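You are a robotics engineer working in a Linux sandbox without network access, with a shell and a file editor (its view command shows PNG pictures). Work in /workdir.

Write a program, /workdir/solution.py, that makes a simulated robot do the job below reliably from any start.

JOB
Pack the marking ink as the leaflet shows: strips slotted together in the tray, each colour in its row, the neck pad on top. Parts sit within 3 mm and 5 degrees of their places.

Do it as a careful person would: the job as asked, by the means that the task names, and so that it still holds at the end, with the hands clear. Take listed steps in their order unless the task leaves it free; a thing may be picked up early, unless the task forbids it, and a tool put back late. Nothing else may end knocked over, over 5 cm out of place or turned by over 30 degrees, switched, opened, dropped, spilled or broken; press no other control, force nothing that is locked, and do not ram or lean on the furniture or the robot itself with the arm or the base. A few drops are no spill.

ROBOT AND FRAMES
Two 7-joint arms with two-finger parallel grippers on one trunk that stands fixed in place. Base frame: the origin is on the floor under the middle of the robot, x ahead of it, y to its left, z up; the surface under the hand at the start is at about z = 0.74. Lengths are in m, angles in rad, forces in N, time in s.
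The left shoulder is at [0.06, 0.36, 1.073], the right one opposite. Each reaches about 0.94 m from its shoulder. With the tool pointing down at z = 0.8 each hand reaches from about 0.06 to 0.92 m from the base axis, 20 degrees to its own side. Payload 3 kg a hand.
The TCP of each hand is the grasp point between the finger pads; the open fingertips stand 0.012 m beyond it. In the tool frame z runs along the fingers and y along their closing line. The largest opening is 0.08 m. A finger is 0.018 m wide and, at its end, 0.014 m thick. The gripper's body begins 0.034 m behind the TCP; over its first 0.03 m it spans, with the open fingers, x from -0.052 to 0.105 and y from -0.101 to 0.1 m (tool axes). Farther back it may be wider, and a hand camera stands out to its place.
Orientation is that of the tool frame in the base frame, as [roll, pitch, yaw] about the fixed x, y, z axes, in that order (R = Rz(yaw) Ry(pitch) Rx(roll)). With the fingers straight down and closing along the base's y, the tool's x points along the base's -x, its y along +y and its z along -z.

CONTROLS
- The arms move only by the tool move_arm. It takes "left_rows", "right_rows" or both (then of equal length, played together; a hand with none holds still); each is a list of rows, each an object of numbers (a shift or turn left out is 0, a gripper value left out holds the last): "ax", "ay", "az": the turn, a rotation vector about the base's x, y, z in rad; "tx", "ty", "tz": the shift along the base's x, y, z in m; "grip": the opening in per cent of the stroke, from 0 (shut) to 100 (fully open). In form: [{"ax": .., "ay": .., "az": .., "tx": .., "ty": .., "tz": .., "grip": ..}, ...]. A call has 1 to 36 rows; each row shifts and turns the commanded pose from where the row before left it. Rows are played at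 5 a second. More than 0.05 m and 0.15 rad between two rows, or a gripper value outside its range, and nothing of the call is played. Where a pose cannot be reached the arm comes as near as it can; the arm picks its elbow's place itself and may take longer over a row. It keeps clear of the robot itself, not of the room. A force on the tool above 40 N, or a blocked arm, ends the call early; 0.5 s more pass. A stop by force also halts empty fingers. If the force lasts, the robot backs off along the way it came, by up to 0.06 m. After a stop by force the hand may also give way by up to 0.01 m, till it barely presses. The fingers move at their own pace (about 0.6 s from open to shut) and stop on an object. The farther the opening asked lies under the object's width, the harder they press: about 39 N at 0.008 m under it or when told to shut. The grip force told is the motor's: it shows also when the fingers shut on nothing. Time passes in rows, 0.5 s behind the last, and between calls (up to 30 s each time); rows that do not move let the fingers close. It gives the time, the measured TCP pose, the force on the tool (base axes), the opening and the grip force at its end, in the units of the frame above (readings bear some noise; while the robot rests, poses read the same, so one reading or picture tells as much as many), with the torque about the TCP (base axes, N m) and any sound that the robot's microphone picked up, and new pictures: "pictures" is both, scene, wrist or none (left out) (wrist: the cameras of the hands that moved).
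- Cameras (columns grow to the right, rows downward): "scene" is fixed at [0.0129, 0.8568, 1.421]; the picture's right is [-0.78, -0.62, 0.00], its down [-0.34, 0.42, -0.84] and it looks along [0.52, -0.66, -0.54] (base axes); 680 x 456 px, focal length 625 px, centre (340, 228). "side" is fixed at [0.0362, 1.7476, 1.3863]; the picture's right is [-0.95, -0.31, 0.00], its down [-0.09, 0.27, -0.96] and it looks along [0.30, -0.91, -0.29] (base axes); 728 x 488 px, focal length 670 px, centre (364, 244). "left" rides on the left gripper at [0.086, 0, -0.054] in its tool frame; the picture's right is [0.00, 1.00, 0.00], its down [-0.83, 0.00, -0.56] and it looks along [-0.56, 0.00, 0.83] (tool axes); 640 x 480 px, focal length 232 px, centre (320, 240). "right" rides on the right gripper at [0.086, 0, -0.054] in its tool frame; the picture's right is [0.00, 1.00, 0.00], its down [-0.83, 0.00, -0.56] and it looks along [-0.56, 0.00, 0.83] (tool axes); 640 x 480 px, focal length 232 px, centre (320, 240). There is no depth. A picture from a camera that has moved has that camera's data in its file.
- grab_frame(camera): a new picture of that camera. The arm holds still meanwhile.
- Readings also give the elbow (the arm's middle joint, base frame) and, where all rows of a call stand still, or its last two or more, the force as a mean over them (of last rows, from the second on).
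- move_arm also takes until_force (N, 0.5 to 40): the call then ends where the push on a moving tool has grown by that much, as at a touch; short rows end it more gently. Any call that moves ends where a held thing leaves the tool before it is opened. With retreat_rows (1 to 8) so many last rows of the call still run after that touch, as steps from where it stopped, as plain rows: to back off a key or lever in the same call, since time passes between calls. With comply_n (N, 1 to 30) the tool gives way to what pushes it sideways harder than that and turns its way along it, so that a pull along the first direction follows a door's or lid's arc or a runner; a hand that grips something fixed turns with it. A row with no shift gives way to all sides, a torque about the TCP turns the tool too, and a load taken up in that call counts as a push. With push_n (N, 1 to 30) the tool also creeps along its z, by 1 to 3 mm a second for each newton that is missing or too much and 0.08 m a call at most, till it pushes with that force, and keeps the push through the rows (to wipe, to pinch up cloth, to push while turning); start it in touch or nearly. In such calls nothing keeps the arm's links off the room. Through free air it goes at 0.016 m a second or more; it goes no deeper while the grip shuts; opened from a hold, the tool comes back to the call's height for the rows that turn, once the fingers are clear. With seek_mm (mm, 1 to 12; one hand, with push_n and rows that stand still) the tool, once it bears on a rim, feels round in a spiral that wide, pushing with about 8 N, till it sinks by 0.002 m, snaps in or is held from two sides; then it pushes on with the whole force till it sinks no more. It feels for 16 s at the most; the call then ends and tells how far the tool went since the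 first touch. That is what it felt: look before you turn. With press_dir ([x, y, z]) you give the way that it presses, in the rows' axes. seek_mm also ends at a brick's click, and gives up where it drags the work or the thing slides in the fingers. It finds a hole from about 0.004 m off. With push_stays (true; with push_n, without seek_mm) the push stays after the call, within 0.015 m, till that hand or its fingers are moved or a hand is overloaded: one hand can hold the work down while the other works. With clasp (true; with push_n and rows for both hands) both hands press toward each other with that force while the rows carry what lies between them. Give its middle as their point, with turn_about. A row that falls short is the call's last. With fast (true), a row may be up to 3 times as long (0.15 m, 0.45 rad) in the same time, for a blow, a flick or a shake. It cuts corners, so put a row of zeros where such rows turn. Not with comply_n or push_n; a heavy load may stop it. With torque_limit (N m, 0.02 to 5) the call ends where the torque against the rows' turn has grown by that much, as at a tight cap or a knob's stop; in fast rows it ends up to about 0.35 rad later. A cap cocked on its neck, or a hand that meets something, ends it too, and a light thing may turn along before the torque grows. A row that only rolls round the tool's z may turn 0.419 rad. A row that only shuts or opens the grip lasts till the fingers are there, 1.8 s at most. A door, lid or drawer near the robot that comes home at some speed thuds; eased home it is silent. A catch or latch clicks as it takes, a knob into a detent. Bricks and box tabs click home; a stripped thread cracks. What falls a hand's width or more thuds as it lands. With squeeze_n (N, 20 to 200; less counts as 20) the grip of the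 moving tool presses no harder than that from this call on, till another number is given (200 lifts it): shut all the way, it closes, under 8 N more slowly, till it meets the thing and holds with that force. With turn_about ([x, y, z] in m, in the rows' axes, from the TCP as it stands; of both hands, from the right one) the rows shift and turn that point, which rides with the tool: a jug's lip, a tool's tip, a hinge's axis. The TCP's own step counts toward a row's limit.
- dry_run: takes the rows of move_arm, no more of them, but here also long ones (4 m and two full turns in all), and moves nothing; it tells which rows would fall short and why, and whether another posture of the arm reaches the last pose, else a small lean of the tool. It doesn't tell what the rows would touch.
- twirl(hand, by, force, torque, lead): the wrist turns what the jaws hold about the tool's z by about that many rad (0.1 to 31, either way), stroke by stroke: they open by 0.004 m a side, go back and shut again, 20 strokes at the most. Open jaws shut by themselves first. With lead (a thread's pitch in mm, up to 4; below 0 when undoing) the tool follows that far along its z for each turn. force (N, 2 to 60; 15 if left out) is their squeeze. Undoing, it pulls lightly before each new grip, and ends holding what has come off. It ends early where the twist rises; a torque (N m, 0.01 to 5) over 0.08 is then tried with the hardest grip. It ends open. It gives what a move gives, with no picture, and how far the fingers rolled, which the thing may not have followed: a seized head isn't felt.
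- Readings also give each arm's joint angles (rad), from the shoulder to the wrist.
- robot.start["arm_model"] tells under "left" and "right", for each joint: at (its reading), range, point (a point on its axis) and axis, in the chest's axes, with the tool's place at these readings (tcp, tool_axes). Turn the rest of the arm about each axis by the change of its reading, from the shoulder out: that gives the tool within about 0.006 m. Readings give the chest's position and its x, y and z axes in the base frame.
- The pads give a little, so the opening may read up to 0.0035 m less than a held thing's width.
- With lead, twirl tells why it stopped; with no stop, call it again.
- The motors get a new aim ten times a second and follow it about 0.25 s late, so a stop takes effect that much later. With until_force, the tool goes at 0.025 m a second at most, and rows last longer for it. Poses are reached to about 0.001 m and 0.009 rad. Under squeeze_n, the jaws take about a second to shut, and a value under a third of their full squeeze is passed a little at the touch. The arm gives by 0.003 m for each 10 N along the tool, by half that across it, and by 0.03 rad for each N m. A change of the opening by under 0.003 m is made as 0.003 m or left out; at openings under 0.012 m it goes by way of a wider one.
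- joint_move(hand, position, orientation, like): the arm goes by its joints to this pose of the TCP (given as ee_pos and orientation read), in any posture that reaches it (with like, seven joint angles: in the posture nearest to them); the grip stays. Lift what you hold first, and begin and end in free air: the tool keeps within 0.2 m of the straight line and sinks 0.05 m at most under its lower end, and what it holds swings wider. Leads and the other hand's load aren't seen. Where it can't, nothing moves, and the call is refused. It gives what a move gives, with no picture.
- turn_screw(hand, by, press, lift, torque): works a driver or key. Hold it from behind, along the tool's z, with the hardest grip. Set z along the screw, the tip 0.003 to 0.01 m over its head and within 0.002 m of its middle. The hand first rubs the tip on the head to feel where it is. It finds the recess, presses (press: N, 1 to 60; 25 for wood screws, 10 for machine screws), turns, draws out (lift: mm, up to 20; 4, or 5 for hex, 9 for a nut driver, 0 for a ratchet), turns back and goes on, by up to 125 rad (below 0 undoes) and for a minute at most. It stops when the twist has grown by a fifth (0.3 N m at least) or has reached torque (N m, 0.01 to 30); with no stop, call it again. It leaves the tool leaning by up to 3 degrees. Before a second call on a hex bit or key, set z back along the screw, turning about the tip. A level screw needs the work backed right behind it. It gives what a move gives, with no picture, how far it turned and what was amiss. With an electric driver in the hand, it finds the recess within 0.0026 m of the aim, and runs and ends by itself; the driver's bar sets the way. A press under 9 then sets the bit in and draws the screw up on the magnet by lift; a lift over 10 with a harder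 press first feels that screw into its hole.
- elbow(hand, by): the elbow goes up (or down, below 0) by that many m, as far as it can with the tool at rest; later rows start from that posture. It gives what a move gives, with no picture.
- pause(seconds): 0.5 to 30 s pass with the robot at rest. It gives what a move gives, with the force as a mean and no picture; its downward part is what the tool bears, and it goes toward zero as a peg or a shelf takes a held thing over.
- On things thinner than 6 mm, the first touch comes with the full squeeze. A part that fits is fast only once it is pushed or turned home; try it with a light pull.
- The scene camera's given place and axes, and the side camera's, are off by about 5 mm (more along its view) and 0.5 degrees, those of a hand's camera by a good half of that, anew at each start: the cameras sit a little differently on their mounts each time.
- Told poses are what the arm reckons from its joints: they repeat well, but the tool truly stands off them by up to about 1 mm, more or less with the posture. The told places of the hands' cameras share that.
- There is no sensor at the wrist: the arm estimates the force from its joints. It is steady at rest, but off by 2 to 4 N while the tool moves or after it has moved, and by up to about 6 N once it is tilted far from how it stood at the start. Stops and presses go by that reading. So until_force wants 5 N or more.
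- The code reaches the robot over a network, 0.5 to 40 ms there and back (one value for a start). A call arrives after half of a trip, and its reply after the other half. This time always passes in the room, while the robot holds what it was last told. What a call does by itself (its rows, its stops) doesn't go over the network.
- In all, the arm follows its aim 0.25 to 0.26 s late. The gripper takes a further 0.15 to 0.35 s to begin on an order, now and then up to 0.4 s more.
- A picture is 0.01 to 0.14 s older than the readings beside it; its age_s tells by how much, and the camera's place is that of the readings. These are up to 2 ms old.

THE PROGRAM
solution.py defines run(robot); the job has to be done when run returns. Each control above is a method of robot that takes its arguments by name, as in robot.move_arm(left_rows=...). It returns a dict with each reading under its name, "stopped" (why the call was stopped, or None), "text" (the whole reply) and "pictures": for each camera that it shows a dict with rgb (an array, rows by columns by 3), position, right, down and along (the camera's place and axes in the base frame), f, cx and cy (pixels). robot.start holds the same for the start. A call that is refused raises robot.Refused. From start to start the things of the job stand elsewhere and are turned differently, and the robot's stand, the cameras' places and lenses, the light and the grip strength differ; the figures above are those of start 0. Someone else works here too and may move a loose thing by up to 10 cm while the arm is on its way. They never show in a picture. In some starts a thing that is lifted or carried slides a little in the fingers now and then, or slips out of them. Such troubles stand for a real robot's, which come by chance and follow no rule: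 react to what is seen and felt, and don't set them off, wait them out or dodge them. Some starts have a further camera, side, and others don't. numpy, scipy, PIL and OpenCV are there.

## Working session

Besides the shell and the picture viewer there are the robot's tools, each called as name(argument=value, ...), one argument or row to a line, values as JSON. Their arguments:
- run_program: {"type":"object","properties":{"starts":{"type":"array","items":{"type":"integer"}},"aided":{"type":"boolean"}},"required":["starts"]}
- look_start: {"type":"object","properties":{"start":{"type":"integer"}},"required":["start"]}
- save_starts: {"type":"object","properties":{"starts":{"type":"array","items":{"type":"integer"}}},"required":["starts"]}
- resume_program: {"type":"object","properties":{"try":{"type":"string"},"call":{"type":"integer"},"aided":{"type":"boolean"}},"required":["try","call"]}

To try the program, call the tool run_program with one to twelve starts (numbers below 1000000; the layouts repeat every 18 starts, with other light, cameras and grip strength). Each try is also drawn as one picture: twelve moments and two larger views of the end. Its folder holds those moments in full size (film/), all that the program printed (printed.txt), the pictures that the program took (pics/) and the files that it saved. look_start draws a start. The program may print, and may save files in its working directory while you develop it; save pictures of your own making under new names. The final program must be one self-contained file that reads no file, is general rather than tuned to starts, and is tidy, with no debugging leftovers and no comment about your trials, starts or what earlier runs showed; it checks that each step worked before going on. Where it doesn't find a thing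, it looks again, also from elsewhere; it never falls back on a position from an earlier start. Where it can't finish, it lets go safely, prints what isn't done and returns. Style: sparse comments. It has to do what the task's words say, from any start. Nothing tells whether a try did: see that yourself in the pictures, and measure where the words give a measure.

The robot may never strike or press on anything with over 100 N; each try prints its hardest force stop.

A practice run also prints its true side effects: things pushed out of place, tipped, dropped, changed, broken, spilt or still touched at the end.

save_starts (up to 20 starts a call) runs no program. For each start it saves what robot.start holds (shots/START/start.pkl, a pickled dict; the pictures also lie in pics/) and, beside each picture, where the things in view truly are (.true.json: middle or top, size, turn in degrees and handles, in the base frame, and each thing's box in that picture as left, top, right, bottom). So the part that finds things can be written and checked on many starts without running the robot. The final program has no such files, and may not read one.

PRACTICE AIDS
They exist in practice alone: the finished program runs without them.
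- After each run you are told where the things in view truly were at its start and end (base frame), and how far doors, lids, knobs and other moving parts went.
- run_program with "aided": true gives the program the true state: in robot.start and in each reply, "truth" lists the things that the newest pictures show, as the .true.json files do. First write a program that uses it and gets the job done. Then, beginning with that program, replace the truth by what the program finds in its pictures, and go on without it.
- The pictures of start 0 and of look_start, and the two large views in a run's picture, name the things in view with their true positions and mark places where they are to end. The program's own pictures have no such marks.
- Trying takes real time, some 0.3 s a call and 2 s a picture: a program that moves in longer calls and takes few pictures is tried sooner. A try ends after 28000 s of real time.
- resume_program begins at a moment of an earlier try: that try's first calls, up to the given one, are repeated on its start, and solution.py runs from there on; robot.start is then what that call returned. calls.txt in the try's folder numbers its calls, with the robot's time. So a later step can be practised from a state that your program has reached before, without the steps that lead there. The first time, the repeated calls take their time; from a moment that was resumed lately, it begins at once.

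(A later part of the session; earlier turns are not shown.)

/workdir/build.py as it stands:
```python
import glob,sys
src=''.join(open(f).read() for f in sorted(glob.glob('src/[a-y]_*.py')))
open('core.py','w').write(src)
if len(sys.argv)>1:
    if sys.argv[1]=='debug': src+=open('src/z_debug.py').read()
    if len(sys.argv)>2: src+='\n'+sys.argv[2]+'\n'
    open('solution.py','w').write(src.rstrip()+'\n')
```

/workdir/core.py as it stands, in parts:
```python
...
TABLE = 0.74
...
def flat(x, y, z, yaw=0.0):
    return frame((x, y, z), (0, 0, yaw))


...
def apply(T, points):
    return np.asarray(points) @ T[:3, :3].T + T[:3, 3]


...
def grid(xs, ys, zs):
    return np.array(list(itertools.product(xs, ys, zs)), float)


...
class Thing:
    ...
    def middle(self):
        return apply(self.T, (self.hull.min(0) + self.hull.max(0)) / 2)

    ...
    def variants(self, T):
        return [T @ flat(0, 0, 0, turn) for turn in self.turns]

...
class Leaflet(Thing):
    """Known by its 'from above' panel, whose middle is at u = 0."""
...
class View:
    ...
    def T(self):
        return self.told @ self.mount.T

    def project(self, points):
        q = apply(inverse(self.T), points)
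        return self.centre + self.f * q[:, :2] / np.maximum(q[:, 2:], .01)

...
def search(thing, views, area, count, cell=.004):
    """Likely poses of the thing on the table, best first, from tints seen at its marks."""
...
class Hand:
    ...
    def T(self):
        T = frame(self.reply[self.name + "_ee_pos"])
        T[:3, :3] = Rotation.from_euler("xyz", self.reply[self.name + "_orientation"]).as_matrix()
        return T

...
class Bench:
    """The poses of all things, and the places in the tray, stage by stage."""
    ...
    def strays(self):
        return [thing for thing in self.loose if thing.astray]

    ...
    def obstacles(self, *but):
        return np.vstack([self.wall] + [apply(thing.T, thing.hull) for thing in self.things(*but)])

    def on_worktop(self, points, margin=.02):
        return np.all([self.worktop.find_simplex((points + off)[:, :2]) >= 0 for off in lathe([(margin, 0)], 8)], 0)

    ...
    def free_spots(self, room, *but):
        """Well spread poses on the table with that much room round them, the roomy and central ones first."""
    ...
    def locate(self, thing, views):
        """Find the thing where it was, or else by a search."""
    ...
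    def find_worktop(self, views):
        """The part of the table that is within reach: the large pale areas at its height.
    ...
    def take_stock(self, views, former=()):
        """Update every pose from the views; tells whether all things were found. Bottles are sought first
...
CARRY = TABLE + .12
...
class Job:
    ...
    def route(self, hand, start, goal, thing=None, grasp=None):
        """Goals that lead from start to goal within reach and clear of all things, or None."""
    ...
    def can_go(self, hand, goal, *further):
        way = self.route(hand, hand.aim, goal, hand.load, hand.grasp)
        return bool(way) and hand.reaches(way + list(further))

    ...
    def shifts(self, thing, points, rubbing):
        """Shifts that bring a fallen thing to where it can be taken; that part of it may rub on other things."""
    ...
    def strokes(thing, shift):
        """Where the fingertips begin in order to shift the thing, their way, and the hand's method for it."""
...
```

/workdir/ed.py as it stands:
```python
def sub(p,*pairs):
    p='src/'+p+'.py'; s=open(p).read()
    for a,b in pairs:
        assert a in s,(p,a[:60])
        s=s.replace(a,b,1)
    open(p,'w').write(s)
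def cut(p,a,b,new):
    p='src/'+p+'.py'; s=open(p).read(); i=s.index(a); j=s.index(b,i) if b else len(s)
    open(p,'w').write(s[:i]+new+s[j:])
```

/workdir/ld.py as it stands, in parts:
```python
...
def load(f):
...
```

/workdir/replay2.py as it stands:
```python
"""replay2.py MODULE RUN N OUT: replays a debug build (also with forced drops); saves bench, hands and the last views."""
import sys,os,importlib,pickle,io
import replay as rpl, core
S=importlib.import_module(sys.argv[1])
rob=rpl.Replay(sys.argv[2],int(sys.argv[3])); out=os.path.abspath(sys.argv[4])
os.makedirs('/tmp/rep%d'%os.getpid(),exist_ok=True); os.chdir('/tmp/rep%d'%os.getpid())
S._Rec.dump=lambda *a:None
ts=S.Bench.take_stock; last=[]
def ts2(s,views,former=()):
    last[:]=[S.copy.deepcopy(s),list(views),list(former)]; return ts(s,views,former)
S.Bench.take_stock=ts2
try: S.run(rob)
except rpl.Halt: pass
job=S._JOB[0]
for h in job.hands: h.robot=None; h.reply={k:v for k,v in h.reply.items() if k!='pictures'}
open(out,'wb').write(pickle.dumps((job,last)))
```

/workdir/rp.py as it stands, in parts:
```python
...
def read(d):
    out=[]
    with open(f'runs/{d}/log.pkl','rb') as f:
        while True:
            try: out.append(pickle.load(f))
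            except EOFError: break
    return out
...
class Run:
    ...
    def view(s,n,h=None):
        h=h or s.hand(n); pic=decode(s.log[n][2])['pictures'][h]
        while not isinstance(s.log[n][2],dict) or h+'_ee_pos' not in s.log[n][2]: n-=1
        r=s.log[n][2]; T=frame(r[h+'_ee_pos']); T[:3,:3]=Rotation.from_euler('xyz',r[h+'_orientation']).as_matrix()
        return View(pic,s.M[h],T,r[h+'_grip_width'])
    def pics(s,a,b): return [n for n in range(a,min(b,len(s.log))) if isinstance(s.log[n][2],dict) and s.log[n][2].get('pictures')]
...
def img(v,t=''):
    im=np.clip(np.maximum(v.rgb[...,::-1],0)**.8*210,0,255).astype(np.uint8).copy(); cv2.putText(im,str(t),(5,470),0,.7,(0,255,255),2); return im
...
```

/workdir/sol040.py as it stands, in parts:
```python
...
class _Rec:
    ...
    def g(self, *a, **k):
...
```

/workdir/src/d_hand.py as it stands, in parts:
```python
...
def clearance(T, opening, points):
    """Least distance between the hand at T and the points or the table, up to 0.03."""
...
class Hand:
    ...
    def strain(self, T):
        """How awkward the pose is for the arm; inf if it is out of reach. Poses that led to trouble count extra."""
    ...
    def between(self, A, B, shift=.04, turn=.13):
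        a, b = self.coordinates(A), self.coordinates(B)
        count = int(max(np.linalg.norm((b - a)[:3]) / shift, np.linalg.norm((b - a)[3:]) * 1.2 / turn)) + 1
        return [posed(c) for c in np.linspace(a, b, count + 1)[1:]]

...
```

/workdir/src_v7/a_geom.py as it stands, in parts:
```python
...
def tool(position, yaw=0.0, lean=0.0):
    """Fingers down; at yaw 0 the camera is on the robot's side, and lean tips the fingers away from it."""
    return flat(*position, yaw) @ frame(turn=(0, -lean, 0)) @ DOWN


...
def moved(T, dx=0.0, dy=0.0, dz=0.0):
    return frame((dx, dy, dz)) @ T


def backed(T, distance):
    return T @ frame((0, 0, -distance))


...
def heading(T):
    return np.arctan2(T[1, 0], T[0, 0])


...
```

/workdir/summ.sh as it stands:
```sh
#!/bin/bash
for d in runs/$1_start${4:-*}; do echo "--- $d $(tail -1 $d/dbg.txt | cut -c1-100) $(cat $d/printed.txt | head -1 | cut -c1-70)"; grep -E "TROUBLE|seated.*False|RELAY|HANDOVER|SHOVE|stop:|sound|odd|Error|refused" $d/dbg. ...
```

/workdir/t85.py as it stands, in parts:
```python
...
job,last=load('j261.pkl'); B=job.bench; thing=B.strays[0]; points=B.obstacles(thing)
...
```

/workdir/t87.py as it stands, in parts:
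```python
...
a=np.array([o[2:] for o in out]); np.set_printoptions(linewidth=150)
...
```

View /workdir/runs/040_start261/film.png

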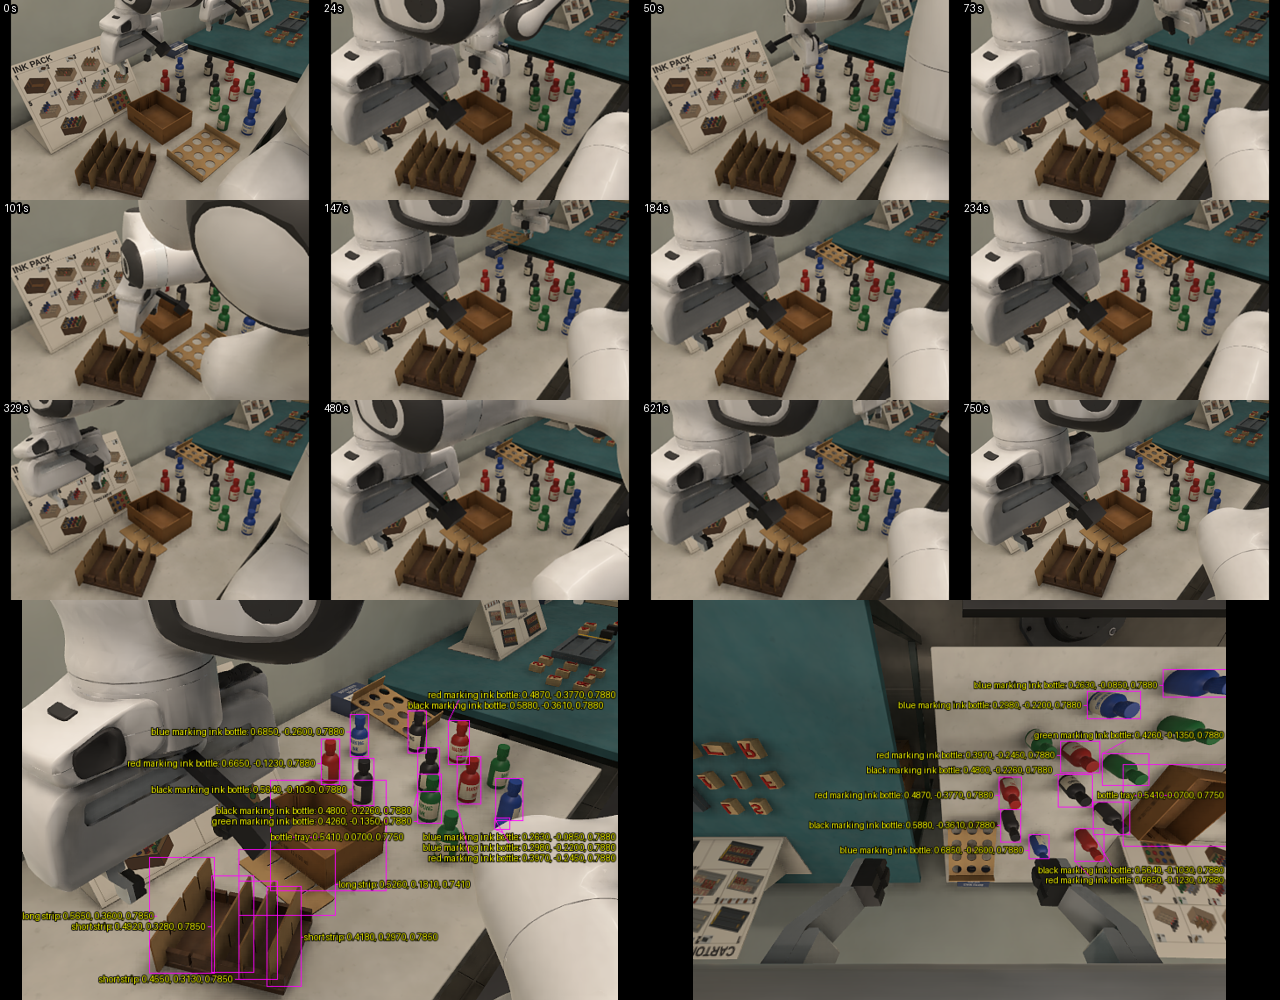

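```bash
cd /workdir && cat src/e_job.py; grep -n "worktop\|wall" runs/040_start261/dbg.txt | head -5
```

```text
# ---------------------------------------------------------------- what is where

class Bench:
    """The poses of all things, and the places in the tray, stage by stage."""

    def __init__(self):
        self.tray, self.rack, self.pad, self.leaflet = Tray(), Rack(), Pad(), Leaflet()
        self.scattered, self.stages = [], []
        self.held = self.worktop = None
        self.area, self.wall = np.array([(.15, 1.1), (-.7, .8)]), np.zeros((0, 3))

    @property
    def places(self):
        return [place for stage in self.stages for place in stage]

    @property
    def packed(self):
        return [place.part for place in self.places if place.part]

    @property
    def loose(self):
        for strip in self.rack.strips:
            strip.T = None if self.rack.T is None else self.rack.T @ strip.slot
        return [thing for thing in (*self.rack.strips, *self.scattered, self.pad)
                if thing.T is not None and thing is not self.held and thing not in self.packed]

    @property
    def strays(self):
        return [thing for thing in self.loose if thing.astray]

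    def missing(self, name):
        return PARTS[name] - sum(thing.name == name for thing in self.loose + self.packed + [self.held] if thing)

    def things(self, *but):
        for place in self.places:
            if place.part:
                place.part.T = self.tray.T @ place.at
        return [thing for thing in (self.tray, self.rack, self.leaflet, *self.loose, *self.packed)
                if thing.T is not None and thing not in but]

    def obstacles(self, *but):
        return np.vstack([self.wall] + [apply(thing.T, thing.hull) for thing in self.things(*but)])

    def on_worktop(self, points, margin=.02):
        return np.all([self.worktop.find_simplex((points + off)[:, :2]) >= 0 for off in lathe([(margin, 0)], 8)], 0)

    def at_hand(self, points):
        """Which of these points lie low over the table, or a little beyond its edge."""
        low, high = self.area.T
        return np.all((points > (*low - .06, TABLE - .007)) & (points < (*high + .06, TABLE + .19)), 1)

    def free_spots(self, room, *but):
        """Well spread poses on the table with that much room round them, the roomy and central ones first."""
        spots = grid(np.arange(.2, 1, .015), np.arange(-.7, .7, .015), [TABLE])
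        taken = [self.obstacles(*but)] + [apply(T, Pad.holes) for T in (self.tray.T, self.pad.T) if T is not None]
        gap = cKDTree(np.vstack(taken)[:, :2]).query(spots[:, :2])[0]
        appeal = 3 * np.minimum(gap, .1) - np.hypot(spots[:, 0] - .5, spots[:, 1])
        free, chosen = (gap > room) & self.on_worktop(spots, max(.6 * room, .03)), []
        for spot in spots[free][np.argsort(-appeal[free])]:
            if all(np.linalg.norm(spot - other) > .06 for other in chosen):
                chosen.append(spot)
        return [frame(spot) for spot in chosen]

    def locate(self, thing, views):
        """Find the thing where it was, or else by a search."""
        matches = [] if thing.T is None else [fit(thing, views, thing.T)]
        if not any(m.good and m.share > .6 for m in matches):
            matches += [fit(thing.at(T), views, T) for T in search(thing, views, self.area, 3)]
        best = max((m for m in matches if m.good), key=lambda m: m.merit, default=None)
        if best:
            thing.T = thing.like(best.T, thing.T)
        return best

    def refresh(self, thing, view, within):
        """Fit a thing anew that should not have moved by more than that."""
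        match = fit(thing, [view], thing.T)
        shift = np.linalg.norm(apply(match.T, thing.hull) - apply(thing.T, thing.hull), axis=1).max()
        if not match.good or shift > within:
            raise Trouble(f"the {thing.name} is not where it was")
        thing.T = match.T

    def find_worktop(self, views):
        """The part of the table that is within reach: the large pale areas at its height.
        Behind the leaflet comes the wall; the strip of table before it is left alone."""
        xs, ys = np.arange(.1, .93, .01), np.arange(-1, 1, .01)
        spots = grid(xs, ys, [TABLE])
        tint, seen = np.swapaxes([view.read("pale", spots) for view in views], 0, 1)
        pale = ((tint * seen).sum(0) > .6 * (seen.sum(0) + .5)).reshape(len(xs), len(ys))
        labels = ndimage.label(ndimage.binary_opening(pale, iterations=2))[0].ravel()
        large = (labels > 0) & (np.bincount(labels)[labels] > 200)
        if not large.any():
            raise Trouble("the table is not in sight")
        spots, back = spots[large, :2], apply(self.leaflet.T, self.leaflet.hull)[:, 0].max() + .05
        self.wall = grid([back], ys[::3], TABLE + np.arange(0, .5, .03))
        self.worktop = Delaunay(spots[spots[:, 0] < back - .11])
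        self.area = np.c_[spots.min(0), spots.max(0) + (.08, 0)]

    def add_bottles(self, ink, matches):
        for match in sorted(matches, key=lambda m: -m.merit):
            axis, shoulder = match.T[:3, 2], apply(match.T, (0, 0, .055))
            propped = cKDTree(self.obstacles()).query(apply(match.T, Bottle.hull))[0].min() < .02
            tilt = 0 if axis[2] > (.99 if propped else .9) else np.arccos(axis[2])
            if not tilt and shoulder[2] < TABLE + (.063 if propped else .07):
                shoulder[2] = TABLE + .055
            bottle = Bottle(ink, flat(*shoulder, np.arctan2(axis[1], axis[0])) @ tipped(tilt, 0))
            others = [thing for thing in self.things() if isinstance(thing, Bottle)]
            in_cell = bottle.upright and self.tray.covers(bottle.middle) and bottle.T[2, 3] < TABLE + .02
            borne = propped or bottle.body[:, 2].min() < TABLE + .008
            if (self.missing(bottle.name) and borne and not in_cell and bottle.middle[2] > TABLE + .014
                    and all(np.linalg.norm(bottle.middle - other.middle) > .03 for other in others)):
                self.scattered.append(bottle)

    def find_bottles(self, views, former):
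        for ink, model in ((ink, Bottle(ink)) for ink in INKS):
            if self.missing(model.name):
                old, new = ([fit(model, views, T, reaches=(5, 3, 2)) for T in poses] for poses in (
                    [b.T for b in former if b.tint == ink and not b.astray], search(model, views, self.area, 8)))
                self.add_bottles(ink, [m for m in old if m.fair] + [m for m in new if m.good])
        for ink in INKS:
            for _ in range(self.missing(ink + " bottle")):
                count = len(self.scattered)
                self.add_bottles(ink, self.match_hidden(ink, views, [b.T for b in former if b.tint == ink]))
                if len(self.scattered) == count or not self.missing(ink + " bottle"):
                    break

    def match_hidden(self, ink, views, poses):
        """Matches for a bottle in any pose, from what the known bottles and the tray leave in sight."""
        bottles, model, matches = [thing for thing in self.things() if isinstance(thing, Bottle)], Bottle(ink), []
        high = [view.behind([bottle.body for bottle in bottles]) for view in views]
        low = [view.behind([self.tray.body]) for view in high]
        fallen = [FallenBottle(ink, lie) for lie in FallenBottle.lies]
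        poses = poses + search(model, low, self.area, 2) + search(fallen[0], low, self.area, 4)
        poses += [T for each in fallen for T in search(each, high, self.area, 2)]
        for T in poses:
            middle = model.at(T).middle
            if all(np.linalg.norm(middle - bottle.middle) > .025 for bottle in bottles):
                raised = self.tray.covers(middle) or middle[2] > TABLE + .055
                cover = [(thing.middle, thing.body) for thing in (bottles if raised else [self.tray, *bottles])]
                rest = [view.behind([body for at, body in cover if view.distance(at) < view.distance(middle)])
                        for view in views]
                shoulder = frame(apply(T, (0, 0, .055)))
                matches.append(fit(model.at(T), rest, T, (.02,) * 3 + (.3,) * 3, shoulder, (8, 5, 3, 2, 2)))
        return [match for match in matches if match.good and match.hits > 40]

    def find_in_tray(self, views):
        """Look for missing parts at the empty places, where they may have dropped in."""
        for place in self.places:
            T = self.tray.T @ place.at
            if place.name.endswith("strip"):
                strip = Strip(place.name == "long strip")
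                if not place.part and self.missing(place.name) and shows_strip(views, strip, T):
                    place.part = strip
            for bottle in (Bottle(ink, T) for ink in INKS if place.name.endswith("bottle")):
                if not place.part and self.missing(bottle.name) and match_in_cell(views, bottle, T):
                    if bottle.name == place.name:
                        place.part = bottle
                    else:
                        self.scattered.append(bottle)

    def find_card(self, thing, views):
        """Find a strip or the pad in whatever pose it has fallen; its slots or holes tell the faces apart."""
        thing.astray, thing.T, found = True, None, []
        cuts, known = copy.copy(thing), cKDTree(self.obstacles())
        cuts.parts, middle, is_strip = [], thing.face.mean(0), isinstance(thing, Strip)
        flip = frame(middle, (np.pi, 0, 0)) @ frame(-middle)
        for T in card_poses(thing, views, known, self.at_hand) + (self.rack.vacant if is_strip else []):
            for T in [T, T @ flip]:
                match = fit(thing, views, T, (.02,) * 3 + (.2,) * 3, T @ frame(middle), (8, 5, 3, 2, 2))
                face = apply(match.T, thing.face)
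                brown = tints(views, "brown", .8 * spread(borders(face)).reshape(-1, 3) + .2 * face.mean(0))
                if match.good and match.share > .45 and match.hits > 200 and brown.mean() > (.9 if is_strip else .6):
                    detail = fit(cuts, views, match.T, (.001,) * 6, reaches=(2, 2))
                    lines = support(borders(face), views, known).mean()
                    found.append((match.merit * lines * (.5 + detail.share), match.T))
        merit, T = max(found, key=lambda option: option[0], default=(0, None))
        thing.T = T if merit > 1.6 else None
        return thing.T is not None

    def take_stock(self, views, former=()):
        """Update every pose from the views; tells whether all things were found. Bottles are sought first
        where they were last seen, and where the former ones stood."""
        if not self.locate(self.tray, views):
            return False
        former, self.scattered = [*self.scattered, *former], []
        found = [self.locate(self.leaflet, views), self.locate(self.rack, views) or not self.rack.strips]
        if self.pad is not self.held and self.pad not in self.packed:
            self.pad.T, self.pad.astray = None if self.pad.astray else self.pad.T, False
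            match = self.locate(self.pad, views)
            if not match or match.share < .5:
                self.find_card(self.pad, views)
        self.find_in_tray(views)
        self.find_bottles(views, former)
        for strip in (Strip(long) for long in (True, True, False, False, False)):
            if all(found) and self.missing(strip.name) and self.find_card(strip, views):
                self.scattered.append(strip)
        return all(found) and not any(map(self.missing, PARTS))

    def remove(self, thing):
        self.rack.strips = [strip for strip in self.rack.strips if strip is not thing]
        self.scattered = [other for other in self.scattered if other is not thing]

    def rest(self, thing):
        """Note that the thing has been put down on the table or into the rack."""
        if isinstance(thing, Strip):
            thing.slot = min(Rack.slots, key=lambda slot: apart(self.rack.T @ slot, thing.T))
            self.rack.strips.append(thing)
        elif isinstance(thing, Bottle):
            self.scattered.append(thing)

    def read_leaflet(self, views):
        """The order of the colours, from left to right in the leaflet's view from above."""
        votes = np.array([[tints(views, ink, apply(self.leaflet.T, row)).sum() for ink in INKS]
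                          for row in Leaflet.rows])
        order = max(itertools.permutations(range(4)), key=lambda order: votes[range(4), order].sum())
        if np.sum(votes.argmax(1) == order) < 3:
            raise Trouble("the leaflet can't be read")
        return [INKS[j] for j in order]

    def lay_out(self, order):
        self.tray.T = self.tray.like(self.tray.T, self.leaflet.T @ flat(0, 0, 0, -np.pi / 2))
        self.stages = [[Place("long strip", flat(0, y, .004)) for y in (-PITCH / 2, PITCH / 2)],
                       [Place("short strip", flat(x, 0, .004, np.pi / 2)) for x in (-PITCH, 0, PITCH)]]
        self.stages += [[Place(ink + " bottle", flat(PITCH * (k - 1.5), y, .004)) for y in (-PITCH, 0, PITCH)]
                        for k, ink in enumerate(order)]
        self.stages += [[Place("neck pad", flat(0, 0, RIM))]]


def shows_strip(views, strip, T):
    """Whether both halves of the strip's top edge show as a bright ridge."""
    xs, hits, total = np.linspace(.006 - strip.half, strip.half - .006, 40), np.zeros(40), np.zeros(40)
    for view in views:
        light, seen = view.rgb.mean(2), view.read("card", apply(T, grid(xs, [0], [STRIP_HEIGHT])))[1]
        left, top, right = (np.array([sample(light, view.project(apply(T, grid(xs, [y + side], [STRIP_HEIGHT]))))
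                                      for y in np.linspace(-.001, .001, 5)]) for side in (-.0035, 0, .0035))
        hits += max((top > 1.08 * np.maximum(left, right)) & seen, key=np.sum)
        total += seen
    return hits.sum() > .35 * max(total.sum(), 12) and all(
        hits[half].sum() >= .25 * total[half].sum() for half in (xs < 0, xs > 0))


def shows_cap(views, bottle, T):
    tint = tints(views, bottle.tint, apply(T, lathe([(.006, .09), (.005, .095)], 8)))
    return len(tint) >= 4 and tint.mean() > .6


def match_in_cell(views, bottle, T):
    """The match of a bottle that stands in the tray at about T, from the views that look down on it, or None."""
    cap = apply(T, (0, 0, .092))
    steep = [view for view in views if view.T[2, 3] - cap[2] > .75 * view.distance(cap)]
    if steep and shows_cap(steep, bottle, T):
        match = fit(bottle, steep, T, (.002, .002, 0, 0, 0, 0), reaches=(5, 3, 2, 2))
        return match if match.fair else None
    return None
```

```bash
cd /workdir && sed -n 1,60p rp.py | head -70; grep -n "class Leaflet" -A22 src/b_things.py; grep -n "room" src/b_things.py
```

```text
import pickle,cv2,numpy as np,re
from core import *
from mont import mont
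from t10 import draw
def read(d):
    out=[]
    with open(f'runs/{d}/log.pkl','rb') as f:
        while True:
            try: out.append(pickle.load(f))
            except EOFError: break
    return out
def decode(r):
    if isinstance(r,dict) and r.get('pictures'):
        r=dict(r); r['pictures']={k:{**p,'rgb':cv2.imdecode(p['rgb'],1)} for k,p in r['pictures'].items()}
    return r
class Run:
    def __init__(s,d):
        s.d=d; s.log=read(d); s.txt=open(f'runs/{d}/dbg.txt').read(); s.M={'left':Mount(),'right':Mount()}
        for h,v,sw in re.findall(r'calibrate (\w+) \[(.*)\] (\S+)',s.txt):
            x=np.array(list(map(float,v.split())))/1000; s.M[h].T=frame(x[:3],x[3:]); s.M[h].swell=float(sw)
    def hand(s,n):
        name,kw,r=s.log[n]; return kw.get('camera') or ('left' if 'left_rows' in kw else 'right')
    def view(s,n,h=None):
        h=h or s.hand(n); pic=decode(s.log[n][2])['pictures'][h]
        while not isinstance(s.log[n][2],dict) or h+'_ee_pos' not in s.log[n][2]: n-=1
        r=s.log[n][2]; T=frame(r[h+'_ee_pos']); T[:3,:3]=Rotation.from_euler('xyz',r[h+'_orientation']).as_matrix()
        return View(pic,s.M[h],T,r[h+'_grip_width'])
    def pics(s,a,b): return [n for n in range(a,min(b,len(s.log))) if isinstance(s.log[n][2],dict) and s.log[n][2].get('pictures')]
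    def truth(s,n,name=''):
        while not (isinstance(s.log[n][2],dict) and s.log[n][2].get('truth')): n-=1
        return [t for t in s.log[n][2]['truth'] if name in t['name']]
def img(v,t=''):
    im=np.clip(np.maximum(v.rgb[...,::-1],0)**.8*210,0,255).astype(np.uint8).copy(); cv2.putText(im,str(t),(5,470),0,.7,(0,255,255),2); return im
if __name__=='__main__':
    import sys
    R=Run(sys.argv[1]); ns=R.pics(int(sys.argv[2]),int(sys.argv[3])+1)
    mont([img(R.view(n),n) for n in ns],min(3,len(ns)),'v/a.png')
232:class Leaflet(Thing):
233-    """Known by its 'from above' panel, whose middle is at u = 0."""
234-    name, tint = "leaflet", "print"
235-    yaws = np.radians(np.arange(-60, 61, 4))
236-    turns = (0,)
237-    rows = [on_sheet([u], (.0305, .0525, .0745)) for u in (-.033, -.011, .011, .033)]
238-    parts = [on_sheet((-.045, .045), (.019, .087))]
239-    marks = [("ink", np.vstack(rows), 1.5), ("card", on_sheet((-.022, 0, .022), (.0415, .0635)), .7),
240-             ("print", on_sheet((-.04, -.02, 0, .02, .04), (.024, .082)), .5),
241-             ("print", on_sheet((-.053, .053), (.0305, .0525, .0745)), -1),
242-             ("print", on_sheet((-.03, 0, .03), (.011, .095)), -1)]
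243-    hull = on_sheet(np.linspace(-.315, .113, 36), np.linspace(0, .31, 28))
244-
245-
246-class Place:
247-    """Where a part belongs, in the tray's frame."""
248-
249-    def __init__(self, name, at):
250-        self.name, self.at, self.part, self.redone = name, at, None, 0
251-
252-
12:    that it may be let go; room: how much free table it needs; astray: it does not stand as it should."""
70:    name, tint, entry, room = "neck pad", "card", .03, .13
167:    entry, leeway, room, yaws = STRIP_HEIGHT, .04, .035, [0.0]
```

```bash
cd /workdir && cat > t95.py <<'E'
import sys
from rp import *
# orthographic top view of the table from the lookout pictures of several runs
ims=[]
for d in sys.argv[1:]:
    R=Run(d); ns=R.pics(0,40)[:4]
    xs,ys=np.arange(1.0,.1,-.003),np.arange(.9,-.9,-.003)
    P=grid(xs,ys,[TABLE]); acc=np.zeros((len(P),3)); w=np.zeros(len(P))
    for n in ns:
        v=R.view(n); uv=v.project(P); ok=v.read('pale',P)[1].astype(float)
        I=img(v).astype(np.float32)
        c=cv2.remap(I,uv[:,0].reshape(len(xs),-1).astype(np.float32),uv[:,1].reshape(len(xs),-1).astype(np.float32),1).reshape(-1,3)
        acc+=c*ok[:,None]; w+=ok
    im=(acc/np.maximum(w,1e-3)[:,None]).reshape(len(xs),len(ys),3).astype(np.uint8).copy()
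    for x in (.7,.8,.9): cv2.line(im,(0,int((1-x)/.003)),(600,int((1-x)/.003)),(0,255,255),1)
    m=re.search(r'locate leaflet \(([^)]*)\)',R.txt); x,y,z,a=map(float,m.group(1).split(','))
    back=apply(flat(x,y,z,np.radians(a)),Leaflet.hull)[:,0].max()+.05
    for b in (back,back-.11): cv2.line(im,(0,int((1-b)/.003)),(600,int((1-b)/.003)),(0,0,255),1)
    cv2.putText(im,d,(5,290),0,.5,(0,255,255),1); ims.append(im)
cv2.imwrite('v/a.png',np.vstack([np.hstack(ims[i:i+2]) for i in range(0,len(ims),2)]))
E
python build.py >/dev/null; python t95.py 040_start261 039_start262 039_start265 039_start266 039_start267 039_start268
```

```text
(no output)
```

View /workdir/v/a.png

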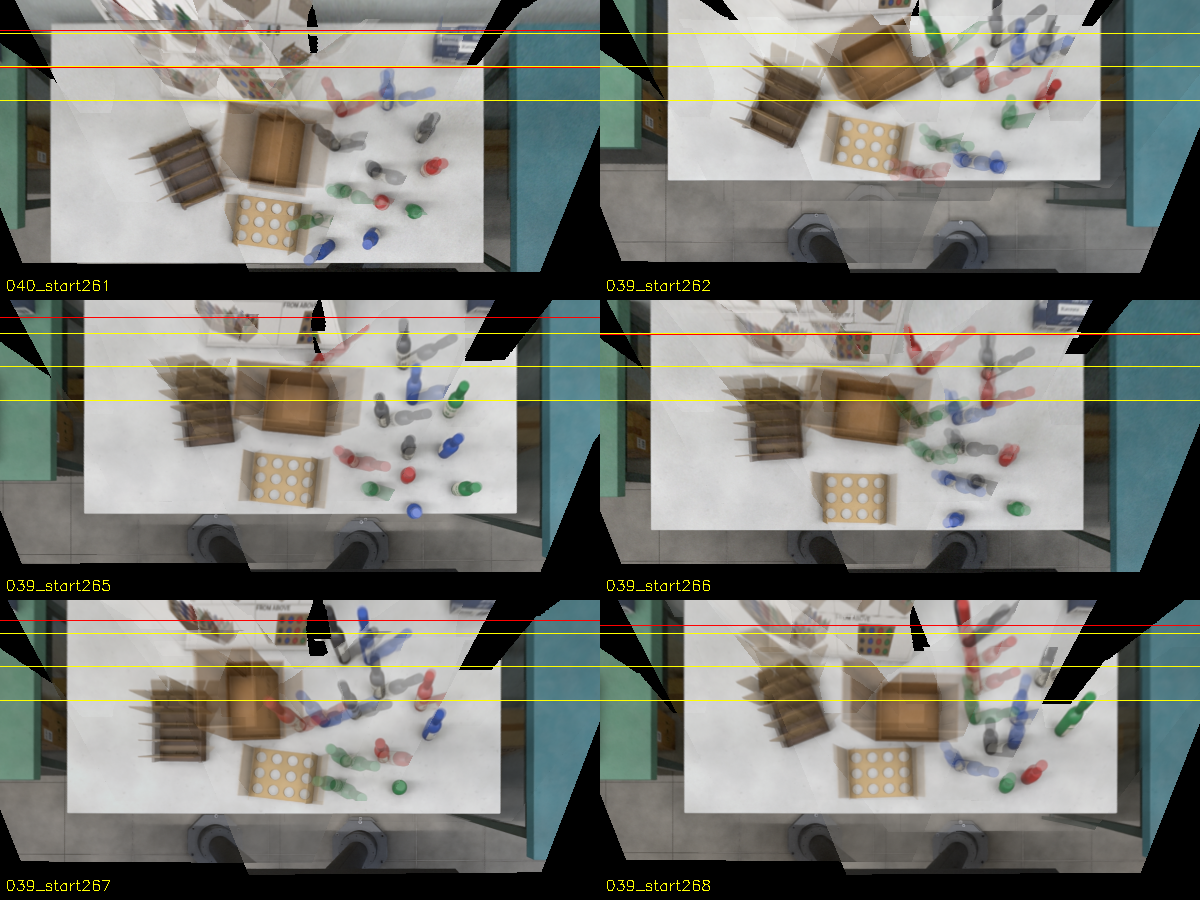

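```bash
cd /workdir && cat > e6.py <<'E'
from ed import *
sub('e_job',
("""        free, chosen = (gap > room) & self.on_worktop(spots, max(.6 * room, .03)), []
""","""        before_back = spots[:, 0] + room < self.worktop.max_bound[0]
        free, chosen = (gap > room) & before_back & self.on_worktop(spots, max(.6 * room, .03)), []
"""))
E
python e6.py && python build.py && cat > t96.py <<'E'
import sys,pickle
from rp import *
for d in sys.argv[1:]:
    R=Run(d); ns=R.pics(0,16); views=[R.view(n) for n in ns]
    b=Bench()
    for th in (b.tray,b.leaflet): th.T=next(iter(search(th,views[:4],b.area,1)))
    b.locate(b.tray,views); b.find_worktop(views); ok=b.take_stock(views)
    print(d,ok,[tuple(np.round(T[:2,3],2)) for T in b.free_spots(.13,b.pad)][:7], len(b.free_spots(.035)))
E
python t96.py 040_start261 039_start262 039_start265 039_start266 039_start267 039_start268 | sed 's/np.float64//g; s/[()]//g'
```

```text
040_start261 True [0.35, 0.49, 0.41, 0.53, 0.47, 0.56, 0.64, 0.55, 0.31, 0.53, 0.53, 0.58, 0.37, 0.58] 92
039_start262 True [0.56, -0.5, 0.55, 0.56, 0.73, 0.55, 0.65, 0.58, 0.59, 0.61, 0.79, 0.55, 0.71, 0.61] 69
039_start265 True [0.44, 0.4, 0.5, 0.46, 0.44, 0.47, 0.5, 0.52, 0.46, 0.56] 45
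039_start266 True [0.64, -0.41, 0.7, -0.41, 0.49, -0.46, 0.56, -0.46, 0.76, -0.41, 0.41, 0.5, 0.46, 0.55] 100
039_start267 True [0.46, -0.44, 0.5, -0.5, 0.67, -0.52, 0.47, 0.55, 0.73, -0.5, 0.79, -0.47, 0.53, 0.56] 96
039_start268 True [0.46, 0.43, 0.5, 0.47, 0.56, 0.49, 0.46, 0.52, 0.52, 0.53, 0.46, -0.53, 0.61, 0.53] 87
```

```bash
cd /workdir && python build.py debug "_DROPS={'strip':.25}; _MAX=4; _UPTO=5" && cp solution.py sol041.py
```

```text
(no output)
```

run_program(
  starts=[261],
  aided=true,
)

```text
start 261: the program ran to its end; ended at 454 s after 177 calls; force stops 1, the hardest at 40 N; side effects: none; picture: runs/041_start261/film.png
truly, at the start (base frame, m): bottle tray middle [0.541, 0.07, 0.775], turned -9.0 degrees; long strip middle [0.528, 0.344, 0.785], turned -67.0 degrees; long strip middle [0.565, 0.359, 0.785], turned -67.0 degrees; short strip middle [0.418, 0.297, 0.785], turned -67.0 degrees; short strip middle [0.455, 0.313, 0.785], turned -67.0 degrees; short strip middle [0.491, 0.328, 0.785], turned -67.0 degrees; black marking ink bottle middle [0.48, -0.226, 0.788], turned -102.0 degrees; black marking ink bottle middle [0.588, -0.361, 0.788], turned 133.0 degrees; black marking ink bottle middle [0.564, -0.103, 0.788], turned 105.0 degrees; blue marking ink bottle middle [0.685, -0.26, 0.788], turned -171.0 degrees; blue marking ink bottle middle [0.263, -0.085, 0.788], turned 174.0 degrees; blue marking ink bottle middle [0.298, -0.22, 0.788], turned -37.0 degrees; red marking ink bottle middle [0.397, -0.245, 0.788], turned -108.0 degrees; red marking ink bottle middle [0.665, -0.123, 0.788], turned 106.0 degrees; red marking ink bottle middle [0.487, -0.377, 0.788], turned -146.0 degrees; green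 marking ink bottle middle [0.426, -0.135, 0.788], turned 167.0 degrees
truly, at the end (base frame, m): bottle tray middle [0.541, 0.07, 0.775], turned -8.0 degrees; long strip middle [0.51, 0.186, 0.741], turned -4.0 degrees; long strip middle [0.565, 0.359, 0.785], turned -67.0 degrees; short strip middle [0.418, 0.297, 0.785], turned -67.0 degrees; short strip middle [0.455, 0.313, 0.785], turned -67.0 degrees; short strip middle [0.491, 0.328, 0.785], turned -67.0 degrees; black marking ink bottle middle [0.48, -0.226, 0.788], turned -102.0 degrees; black marking ink bottle middle [0.588, -0.361, 0.788], turned 133.0 degrees; black marking ink bottle middle [0.564, -0.103, 0.788], turned 105.0 degrees; blue marking ink bottle middle [0.685, -0.26, 0.788], turned -171.0 degrees; blue marking ink bottle middle [0.263, -0.085, 0.788], turned 174.0 degrees; blue marking ink bottle middle [0.298, -0.22, 0.788], turned -37.0 degrees; red marking ink bottle middle [0.397, -0.245, 0.788], turned -108.0 degrees; red marking ink bottle middle [0.665, -0.123, 0.788], turned 106.0 degrees; red marking ink bottle middle [0.487, -0.377, 0.788], turned -146.0 degrees; green marking ink bottle middle [0.426, -0.135, 0.788], turned 167.0 degrees
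Stopped, since no hand can take the long strip. Not packed: 2 x long strip, 3 x short strip, 3 x black bottle, 3 x blue bottle, 3 x red bottle, 3 x green bottle, 1 x neck pad
```

```bash
cd /workdir && ./summ.sh 041 170 30
```

```text
--- runs/041_start261 END 177 453.6 Stopped, since no hand can take the long strip. Not packed: 2 x long s
FORCED DROP 34 long strip 6 11
62 117s [long  [0.507 0.182 0.761] -11.0 52] seen lon0.509,0.182!z0.762,t52,h-101
74 149s RELAY 0.3500,0.4850,0.7400,0.0
74 149s make_room RELAY room for lon0.509,0.182!z0.762,t52,h-101
   stop: 80 168.4 stopped in row 13 right hand: the force on the tool passed its limit at 40 N the readings are fro
80 168s wipe SHOVE way [-100.0 0.0 -0.0]
106 216s [long  [0.51 0.186 0.741] -4.0 90] seen lon0.511,0.186!z0.742,t88,h-94
106 216s drag SHOVE True 0.4 {}
106 216s make_room RELAY room for lon0.509,0.182!z0.762,t52,h-101
!! 106 215.7 make_room no hand can take the long strip
149 332s [long  [0.51 0.186 0.741] -4.0 90] seen lon0.512,0.186!z0.743,t88,h-94
!! 149 332.3 make_room no hand can take the long strip
175 412s [long  [0.51 0.186 0.741] -4.0 90] seen lon0.512,0.186!z0.743,t88,h-94
!! 175 411.5 make_room no hand can take the long strip
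```

View /workdir/runs/041_start261/film.png

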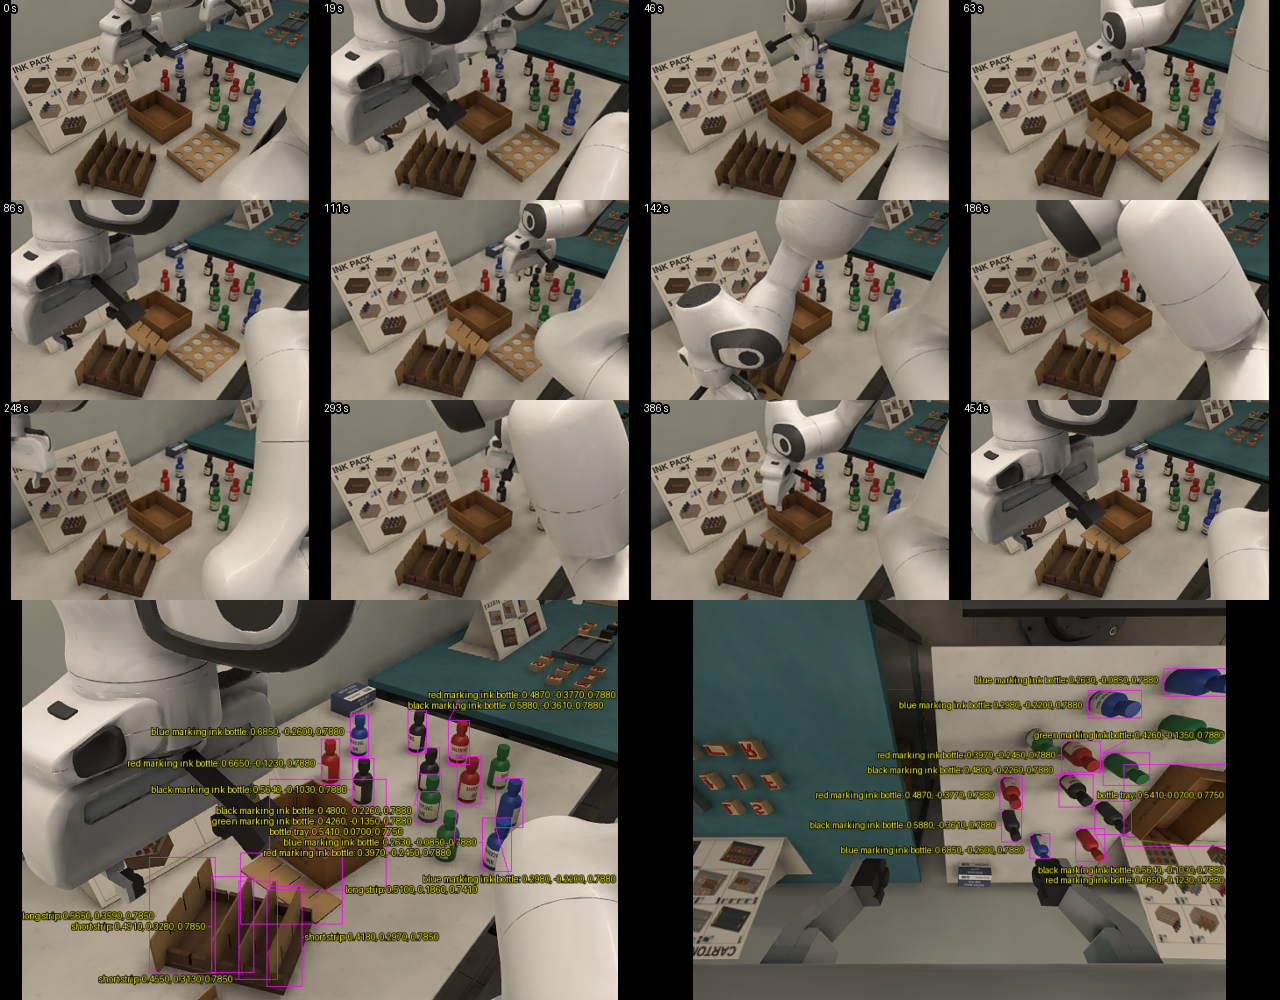

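```bash
cd /workdir && cat t90.py; cat ld.py; time python replay2.py sol041 041_start261 106 j261.pkl | tail -3; sed -n 100,165p src/b_things.py
```

```text
from ld import *
from rp import Run,img,mont
import sys
job,(B0,views,former)=load(sys.argv[1]); B=job.bench; B.wall=np.zeros((0,3)); thing=B.strays[0]; points=B.obstacles(thing)
vs=sorted(views,key=lambda v:v.distance(thing.middle))[:8:2]
ims=[]
for v in vs:
    u=v.project(thing.middle[None])[0]; im=img(v); x,y=int(np.clip(u[0]-160,0,320)),int(np.clip(u[1]-120,0,240)); ims.append(cv2.resize(im[y:y+240,x:x+320],(480,360)))
cv2.imwrite('v/a.png',np.vstack([np.hstack(ims[:2]),np.hstack(ims[2:])]))
print([(t.name,t.T[:2,3].round(3),round(np.degrees(heading(t.T)))) for t in (B.tray,B.rack,B.pad,B.leaflet)],thing.T.round(2))
c=sorted(((clearance(thing.T@g.T,g.wide,points),min(h.strain(V@g.T) for h in job.hands for V in thing.variants(thing.T) if np.allclose(V[:3,2],thing.T[:3,2],atol=.1)),g.use,round(g.cost,1)) for g in thing.grasps),reverse=True)
print([(round(a*1000),round(float(b),1),u,k) for a,b,u,k in c[:12]])
for rub in (0,.4): print(rub,[s[:2].round(2) for s in itertools.islice(job.shifts(thing,points,rub),12)])
import pickle,core
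from core import *
class U(pickle.Unpickler):
    def find_class(s,m,n): return super().find_class('core' if m.startswith('sol') else m,n)
def load(f):
    job,last=U(open(f,'rb')).load()
    job.survey=lambda s:None
    for h in job.hands:
        h.reaches=lambda goals:True; h.settle=lambda:None
        def go(*goals,h=h,**k): h.aim=goals[-1]
        h.go=go
    return job,last
        self.name, self.slot = "long strip" if long else "short strip", slot
        self.half = half = .0915 if long else .068
        faces = (-.0015, .0015)
        self.parts = [np.vstack([grid((-half, half), faces, (.006, STRIP_HEIGHT - .006)),
                                 grid((.0035 - half, half - .0035), faces, (0, STRIP_HEIGHT))])]
        self.hull = grid(np.linspace(-half, half, 24), [0], np.linspace(0, STRIP_HEIGHT, 6))
        self.face = grid((-half, half), [0], (0, STRIP_HEIGHT))[[0, 1, 3, 2]]
        self.gaps = grid((-PITCH, 0, PITCH) if long else (-PITCH / 2, PITCH / 2), [0],
                         .033 + np.linspace(.003, .026, 8) * (1 if long else -1))
        self.grasps = [Grasp(tool((x, 0, STRIP_HEIGHT - depth), 0, lean), 2 * abs(lean) + 30 * abs(x), .003, .016, .014)
                       for x in ((0, -.0235, .0235, -.06, .06) if long else (0, -PITCH, PITCH))
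                       for lean, depth in ((0, .009), (-.15, .008), (.12, .006), (-.3, .005), (-.4, .004))]
        # For a strip that has fallen: by its faces anywhere round its border, or else by both long edges.
        along = np.linspace(.011 - half, half - .011, 5)
        for lean in np.arange(-5, 7) * np.pi / 6:
            x, z = -np.sign(round(np.sin(lean), 1)), np.sign(round(np.cos(lean), 1))
            spots = grid([x * along[-1]] if x else along, [0], .033 + .022 * np.array([z] if z else (-1, 0, 1)))
            self.grasps += [Grasp(tool(spot, 0, lean), 3, .003, .016, .014, "hold") for spot in spots]
        for x, side, lean in itertools.product(along, (-1, 1), (0, -.4, .25)):
            T = frame((x, 0, .033), (side * np.pi / 2, 0, 0)) @ tool((0, 0, .009 * abs(np.sin(lean)) + .0005), 0, lean)
            self.grasps.append(Grasp(backed(T, .012), 5 + 2 * abs(lean), STRIP_HEIGHT, .08, .08, "lift"))

    def lying(self):
        """The way that will point up once it lies flat, the height of its middle then, spots along
        its middle plane to press on, and the ways in which it can be drawn and pushed."""
        spots = apply(self.T, grid(np.linspace(-1, 1, 5) * (self.half - .016), [0], (.016, .033, .05)))
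        return self.T[:3, 1] * np.sign(self.T[2, 1]), .0015, spots, list(lathe([(1, 0)], 16)), []

    def rims(self, eye):
        if abs(eye[1]) < .35 * np.linalg.norm(eye):
            return super().rims(eye)
        toward = np.array([0, np.sign(eye[1]), 0])
        out = np.repeat([(1, 0, 0), (-1, 0, 0)], len(self.gaps), 0)
        return np.tile(self.gaps, (2, 1)) + .0018 * out + .0015 * toward, np.cross(toward, out)


class Rack(Thing):
    name, tint = "strip rack", "brown"
    yaws = np.radians(np.arange(0, 360, 3))
    turns = (0,)
    stand = [grid((-.0695, .0695), (-.1, .1), (0, .012))] + [
        grid((s * .0605, s * .0685), (-.1, .1), (0, .032)) for s in (-1, 1)]
    hull = np.vstack([border(.0685, .1, .032, .008), grid(np.linspace(-.05, .05, 7), np.linspace(-.1, .1, 13), [.012])])

    slots = [flat(0, .04 * k, .012) for k in range(-2, 3)]

    def __init__(self):
        self.strips = [Strip(k > 2, slot) for k, slot in enumerate(self.slots)]

    @property
    def vacant(self):
        return [self.T @ slot for slot in self.slots if all(apart(slot, strip.slot) > .01 for strip in self.strips)]

    @property
    def parts(self):
        return self.stand + [apply(strip.slot, strip.parts[0]) for strip in self.strips]

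    @property
    def marks(self):
        return [("brown", border(.062, .094, .01, .03), 1), ("brown", border(.08, .112, .01, .03), -.7),
                ("rack", border(.064, .094, .03, .03), .5),
                ("tray", grid((-.04, 0, .04), (-.06, 0, .06), [.03]), -1)] + [
            ("card", apply(strip.slot, grid(np.linspace(-1, 1, 5) * (strip.half - .008), [0], [.058])), .14)
            for strip in self.strips]


real	1m4.355s
user	1m4.788s
sys	0m1.921s
```

```bash
cd /workdir && cat > t97.py <<'E'
from ld import *
import sys,time
job,(B0,views,former)=load(sys.argv[1]); B=job.bench; thing=B.strays[0]; points=B.obstacles(thing)
if not hasattr(B,'wall'): B.wall=np.zeros((0,3))
print([(t.name,t.T[:2,3].round(3),round(np.degrees(heading(t.T)))) for t in (B.tray,B.rack,B.pad,B.leaflet)],thing.middle.round(3))
c=sorted(((clearance(thing.T@g.T,g.wide,points),min(h.strain(V@g.T) for h in job.hands for V in thing.variants(thing.T) if np.allclose(V[:3,2],thing.T[:3,2],atol=.1)),g.use,round(g.cost,1)) for g in thing.grasps),reverse=True)
print([(round(a*1000),round(float(b),1),u,k) for a,b,u,k in c[:8]])
for rub in (0,.4):
  sh=list(itertools.islice(job.shifts(thing,points,rub),12)); print(rub,[tuple(map(float,s[:2].round(2))) for s in sh])
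  for shift in sh[:4]:
    n=[0,0,0,0]; best=-1
    for (tip,way,method),lean,hand,yaw in itertools.product(job.strokes(thing,shift),(0,-.4,.4,.8),job.hands,np.radians(np.arange(0,360,30))):
        start=backed(tool(tip,yaw,lean),.012+.009*abs(lean)); end=moved(start,*way)
        path=[moved(start,dz=CARRY-tip[2]),start,end,moved(end,dz=CARRY-tip[2]-way[2])]
        n[0]+=1
        if max(map(hand.strain,path))<2.2:
            n[1]+=1; c=min(clearance(p,0,points) for p in [start]+hand.between(start,end,.015)); best=max(best,c)
            if c>.002:
                n[2]+=1
                if job.route(hand,path[3],hand.rest) and job.can_go(hand,*path): n[3]+=1
    print('  ',shift[:2].round(2),n,round(best,4))
E
time python t97.py j261.pkl; grep -n "def clearance" -B22 -A14 src/d_hand.py src/a_geom.py | cut -d- -f3- | head -70
```

```text
[('tray', array([0.543, 0.07 ]), -9), ('strip rack', array([0.493, 0.328]), -67), ('neck pad', array([0.35 , 0.485]), 0), ('leaflet', array([0.682, 0.109]), -4)] [0.511 0.186 0.742]
[(-12, 0.1, 'lift', 5), (-12, 0.1, 'lift', 5), (-12, 0.1, 'lift', 5), (-12, 0.1, 'lift', 5), (-12, 0.1, 'lift', 5), (-14, 0.1, 'lift', 5.8), (-14, 0.1, 'lift', 5.8), (-15, 0.2, 'lift', 5.5)]
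0 [(-0.07, 0.0), (-0.1, 0.0)]
   [-0.07  0.  ] [1440, 969, 0, 0] -0.0094
   [-0.1  0. ] [1440, 954, 0, 0] -0.0094
0.4 [(-0.07, 0.0), (-0.1, 0.0), (-0.13, 0.0), (-0.16, 0.0), (-0.06, -0.03), (-0.05, -0.05), (-0.09, -0.04), (-0.04, -0.09), (-0.07, -0.07), (-0.05, -0.12), (-0.09, 0.04), (-0.12, -0.05)]
   [-0.07  0.  ] [1440, 969, 0, 0] -0.0094
   [-0.1  0. ] [1440, 954, 0, 0] -0.0094
   [-0.13  0.  ] [1440, 936, 0, 0] -0.0094
   [-0.16  0.  ] [1440, 925, 0, 0] -0.0094
# ---------------------------------------------------------------- the hands

POSTURE = np.array([-.5, -.8, 0, 2.7, 0, 1.3, -.5])


def hand_boxes(opening):
    """Middles and half sizes of boxes round the hand in the tool frame: its body, the jaws' gap and the fingers."""
    boxes = [((-.052, -.101, -.064), (.105, .101, -.034)), ((-.07, -.11, -.3), (.12, .11, -.064)),
             ((-.009, -opening / 2, -.034), (.009, opening / 2, .007))]
    for side in (-1, 1):
        for thick, back, tip in ((.014, -.012, .012), (.02, -.024, -.012), (.03, -.034, -.024)):
            boxes.append(((-.009, side * opening / 2, back), (.009, side * (opening / 2 + thick), tip)))
    boxes = np.array(boxes)
    return boxes.mean(1), abs(boxes[:, 1] - boxes[:, 0]) / 2


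src/d_hand.py:17:def clearance(T, opening, points):
    """Least distance between the hand at T and the points or the table, up to 0.03."""
    middle, half = hand_boxes(opening)
    least = np.min(apply(T, middle)[:, 2] - half @ abs(T[2, :3])) - TABLE
    points = (points - T[:3, 3]) @ T[:3, :3]
    points = points[np.all(abs(points - (.025, 0, -.14)) < (.13, .145, .19), 1)]
    least = min(least, .03)
    if len(points):
        out = abs(points - middle[:, None]) - half[:, None]
        least = min(least, np.min(np.linalg.norm(np.maximum(out, 0), axis=2) + np.minimum(out.max(2), 0)))
    return least


def hand_points(opening):
    middle, half = hand_boxes(opening)
real	0m41.828s
user	0m41.754s
sys	0m0.256s
```

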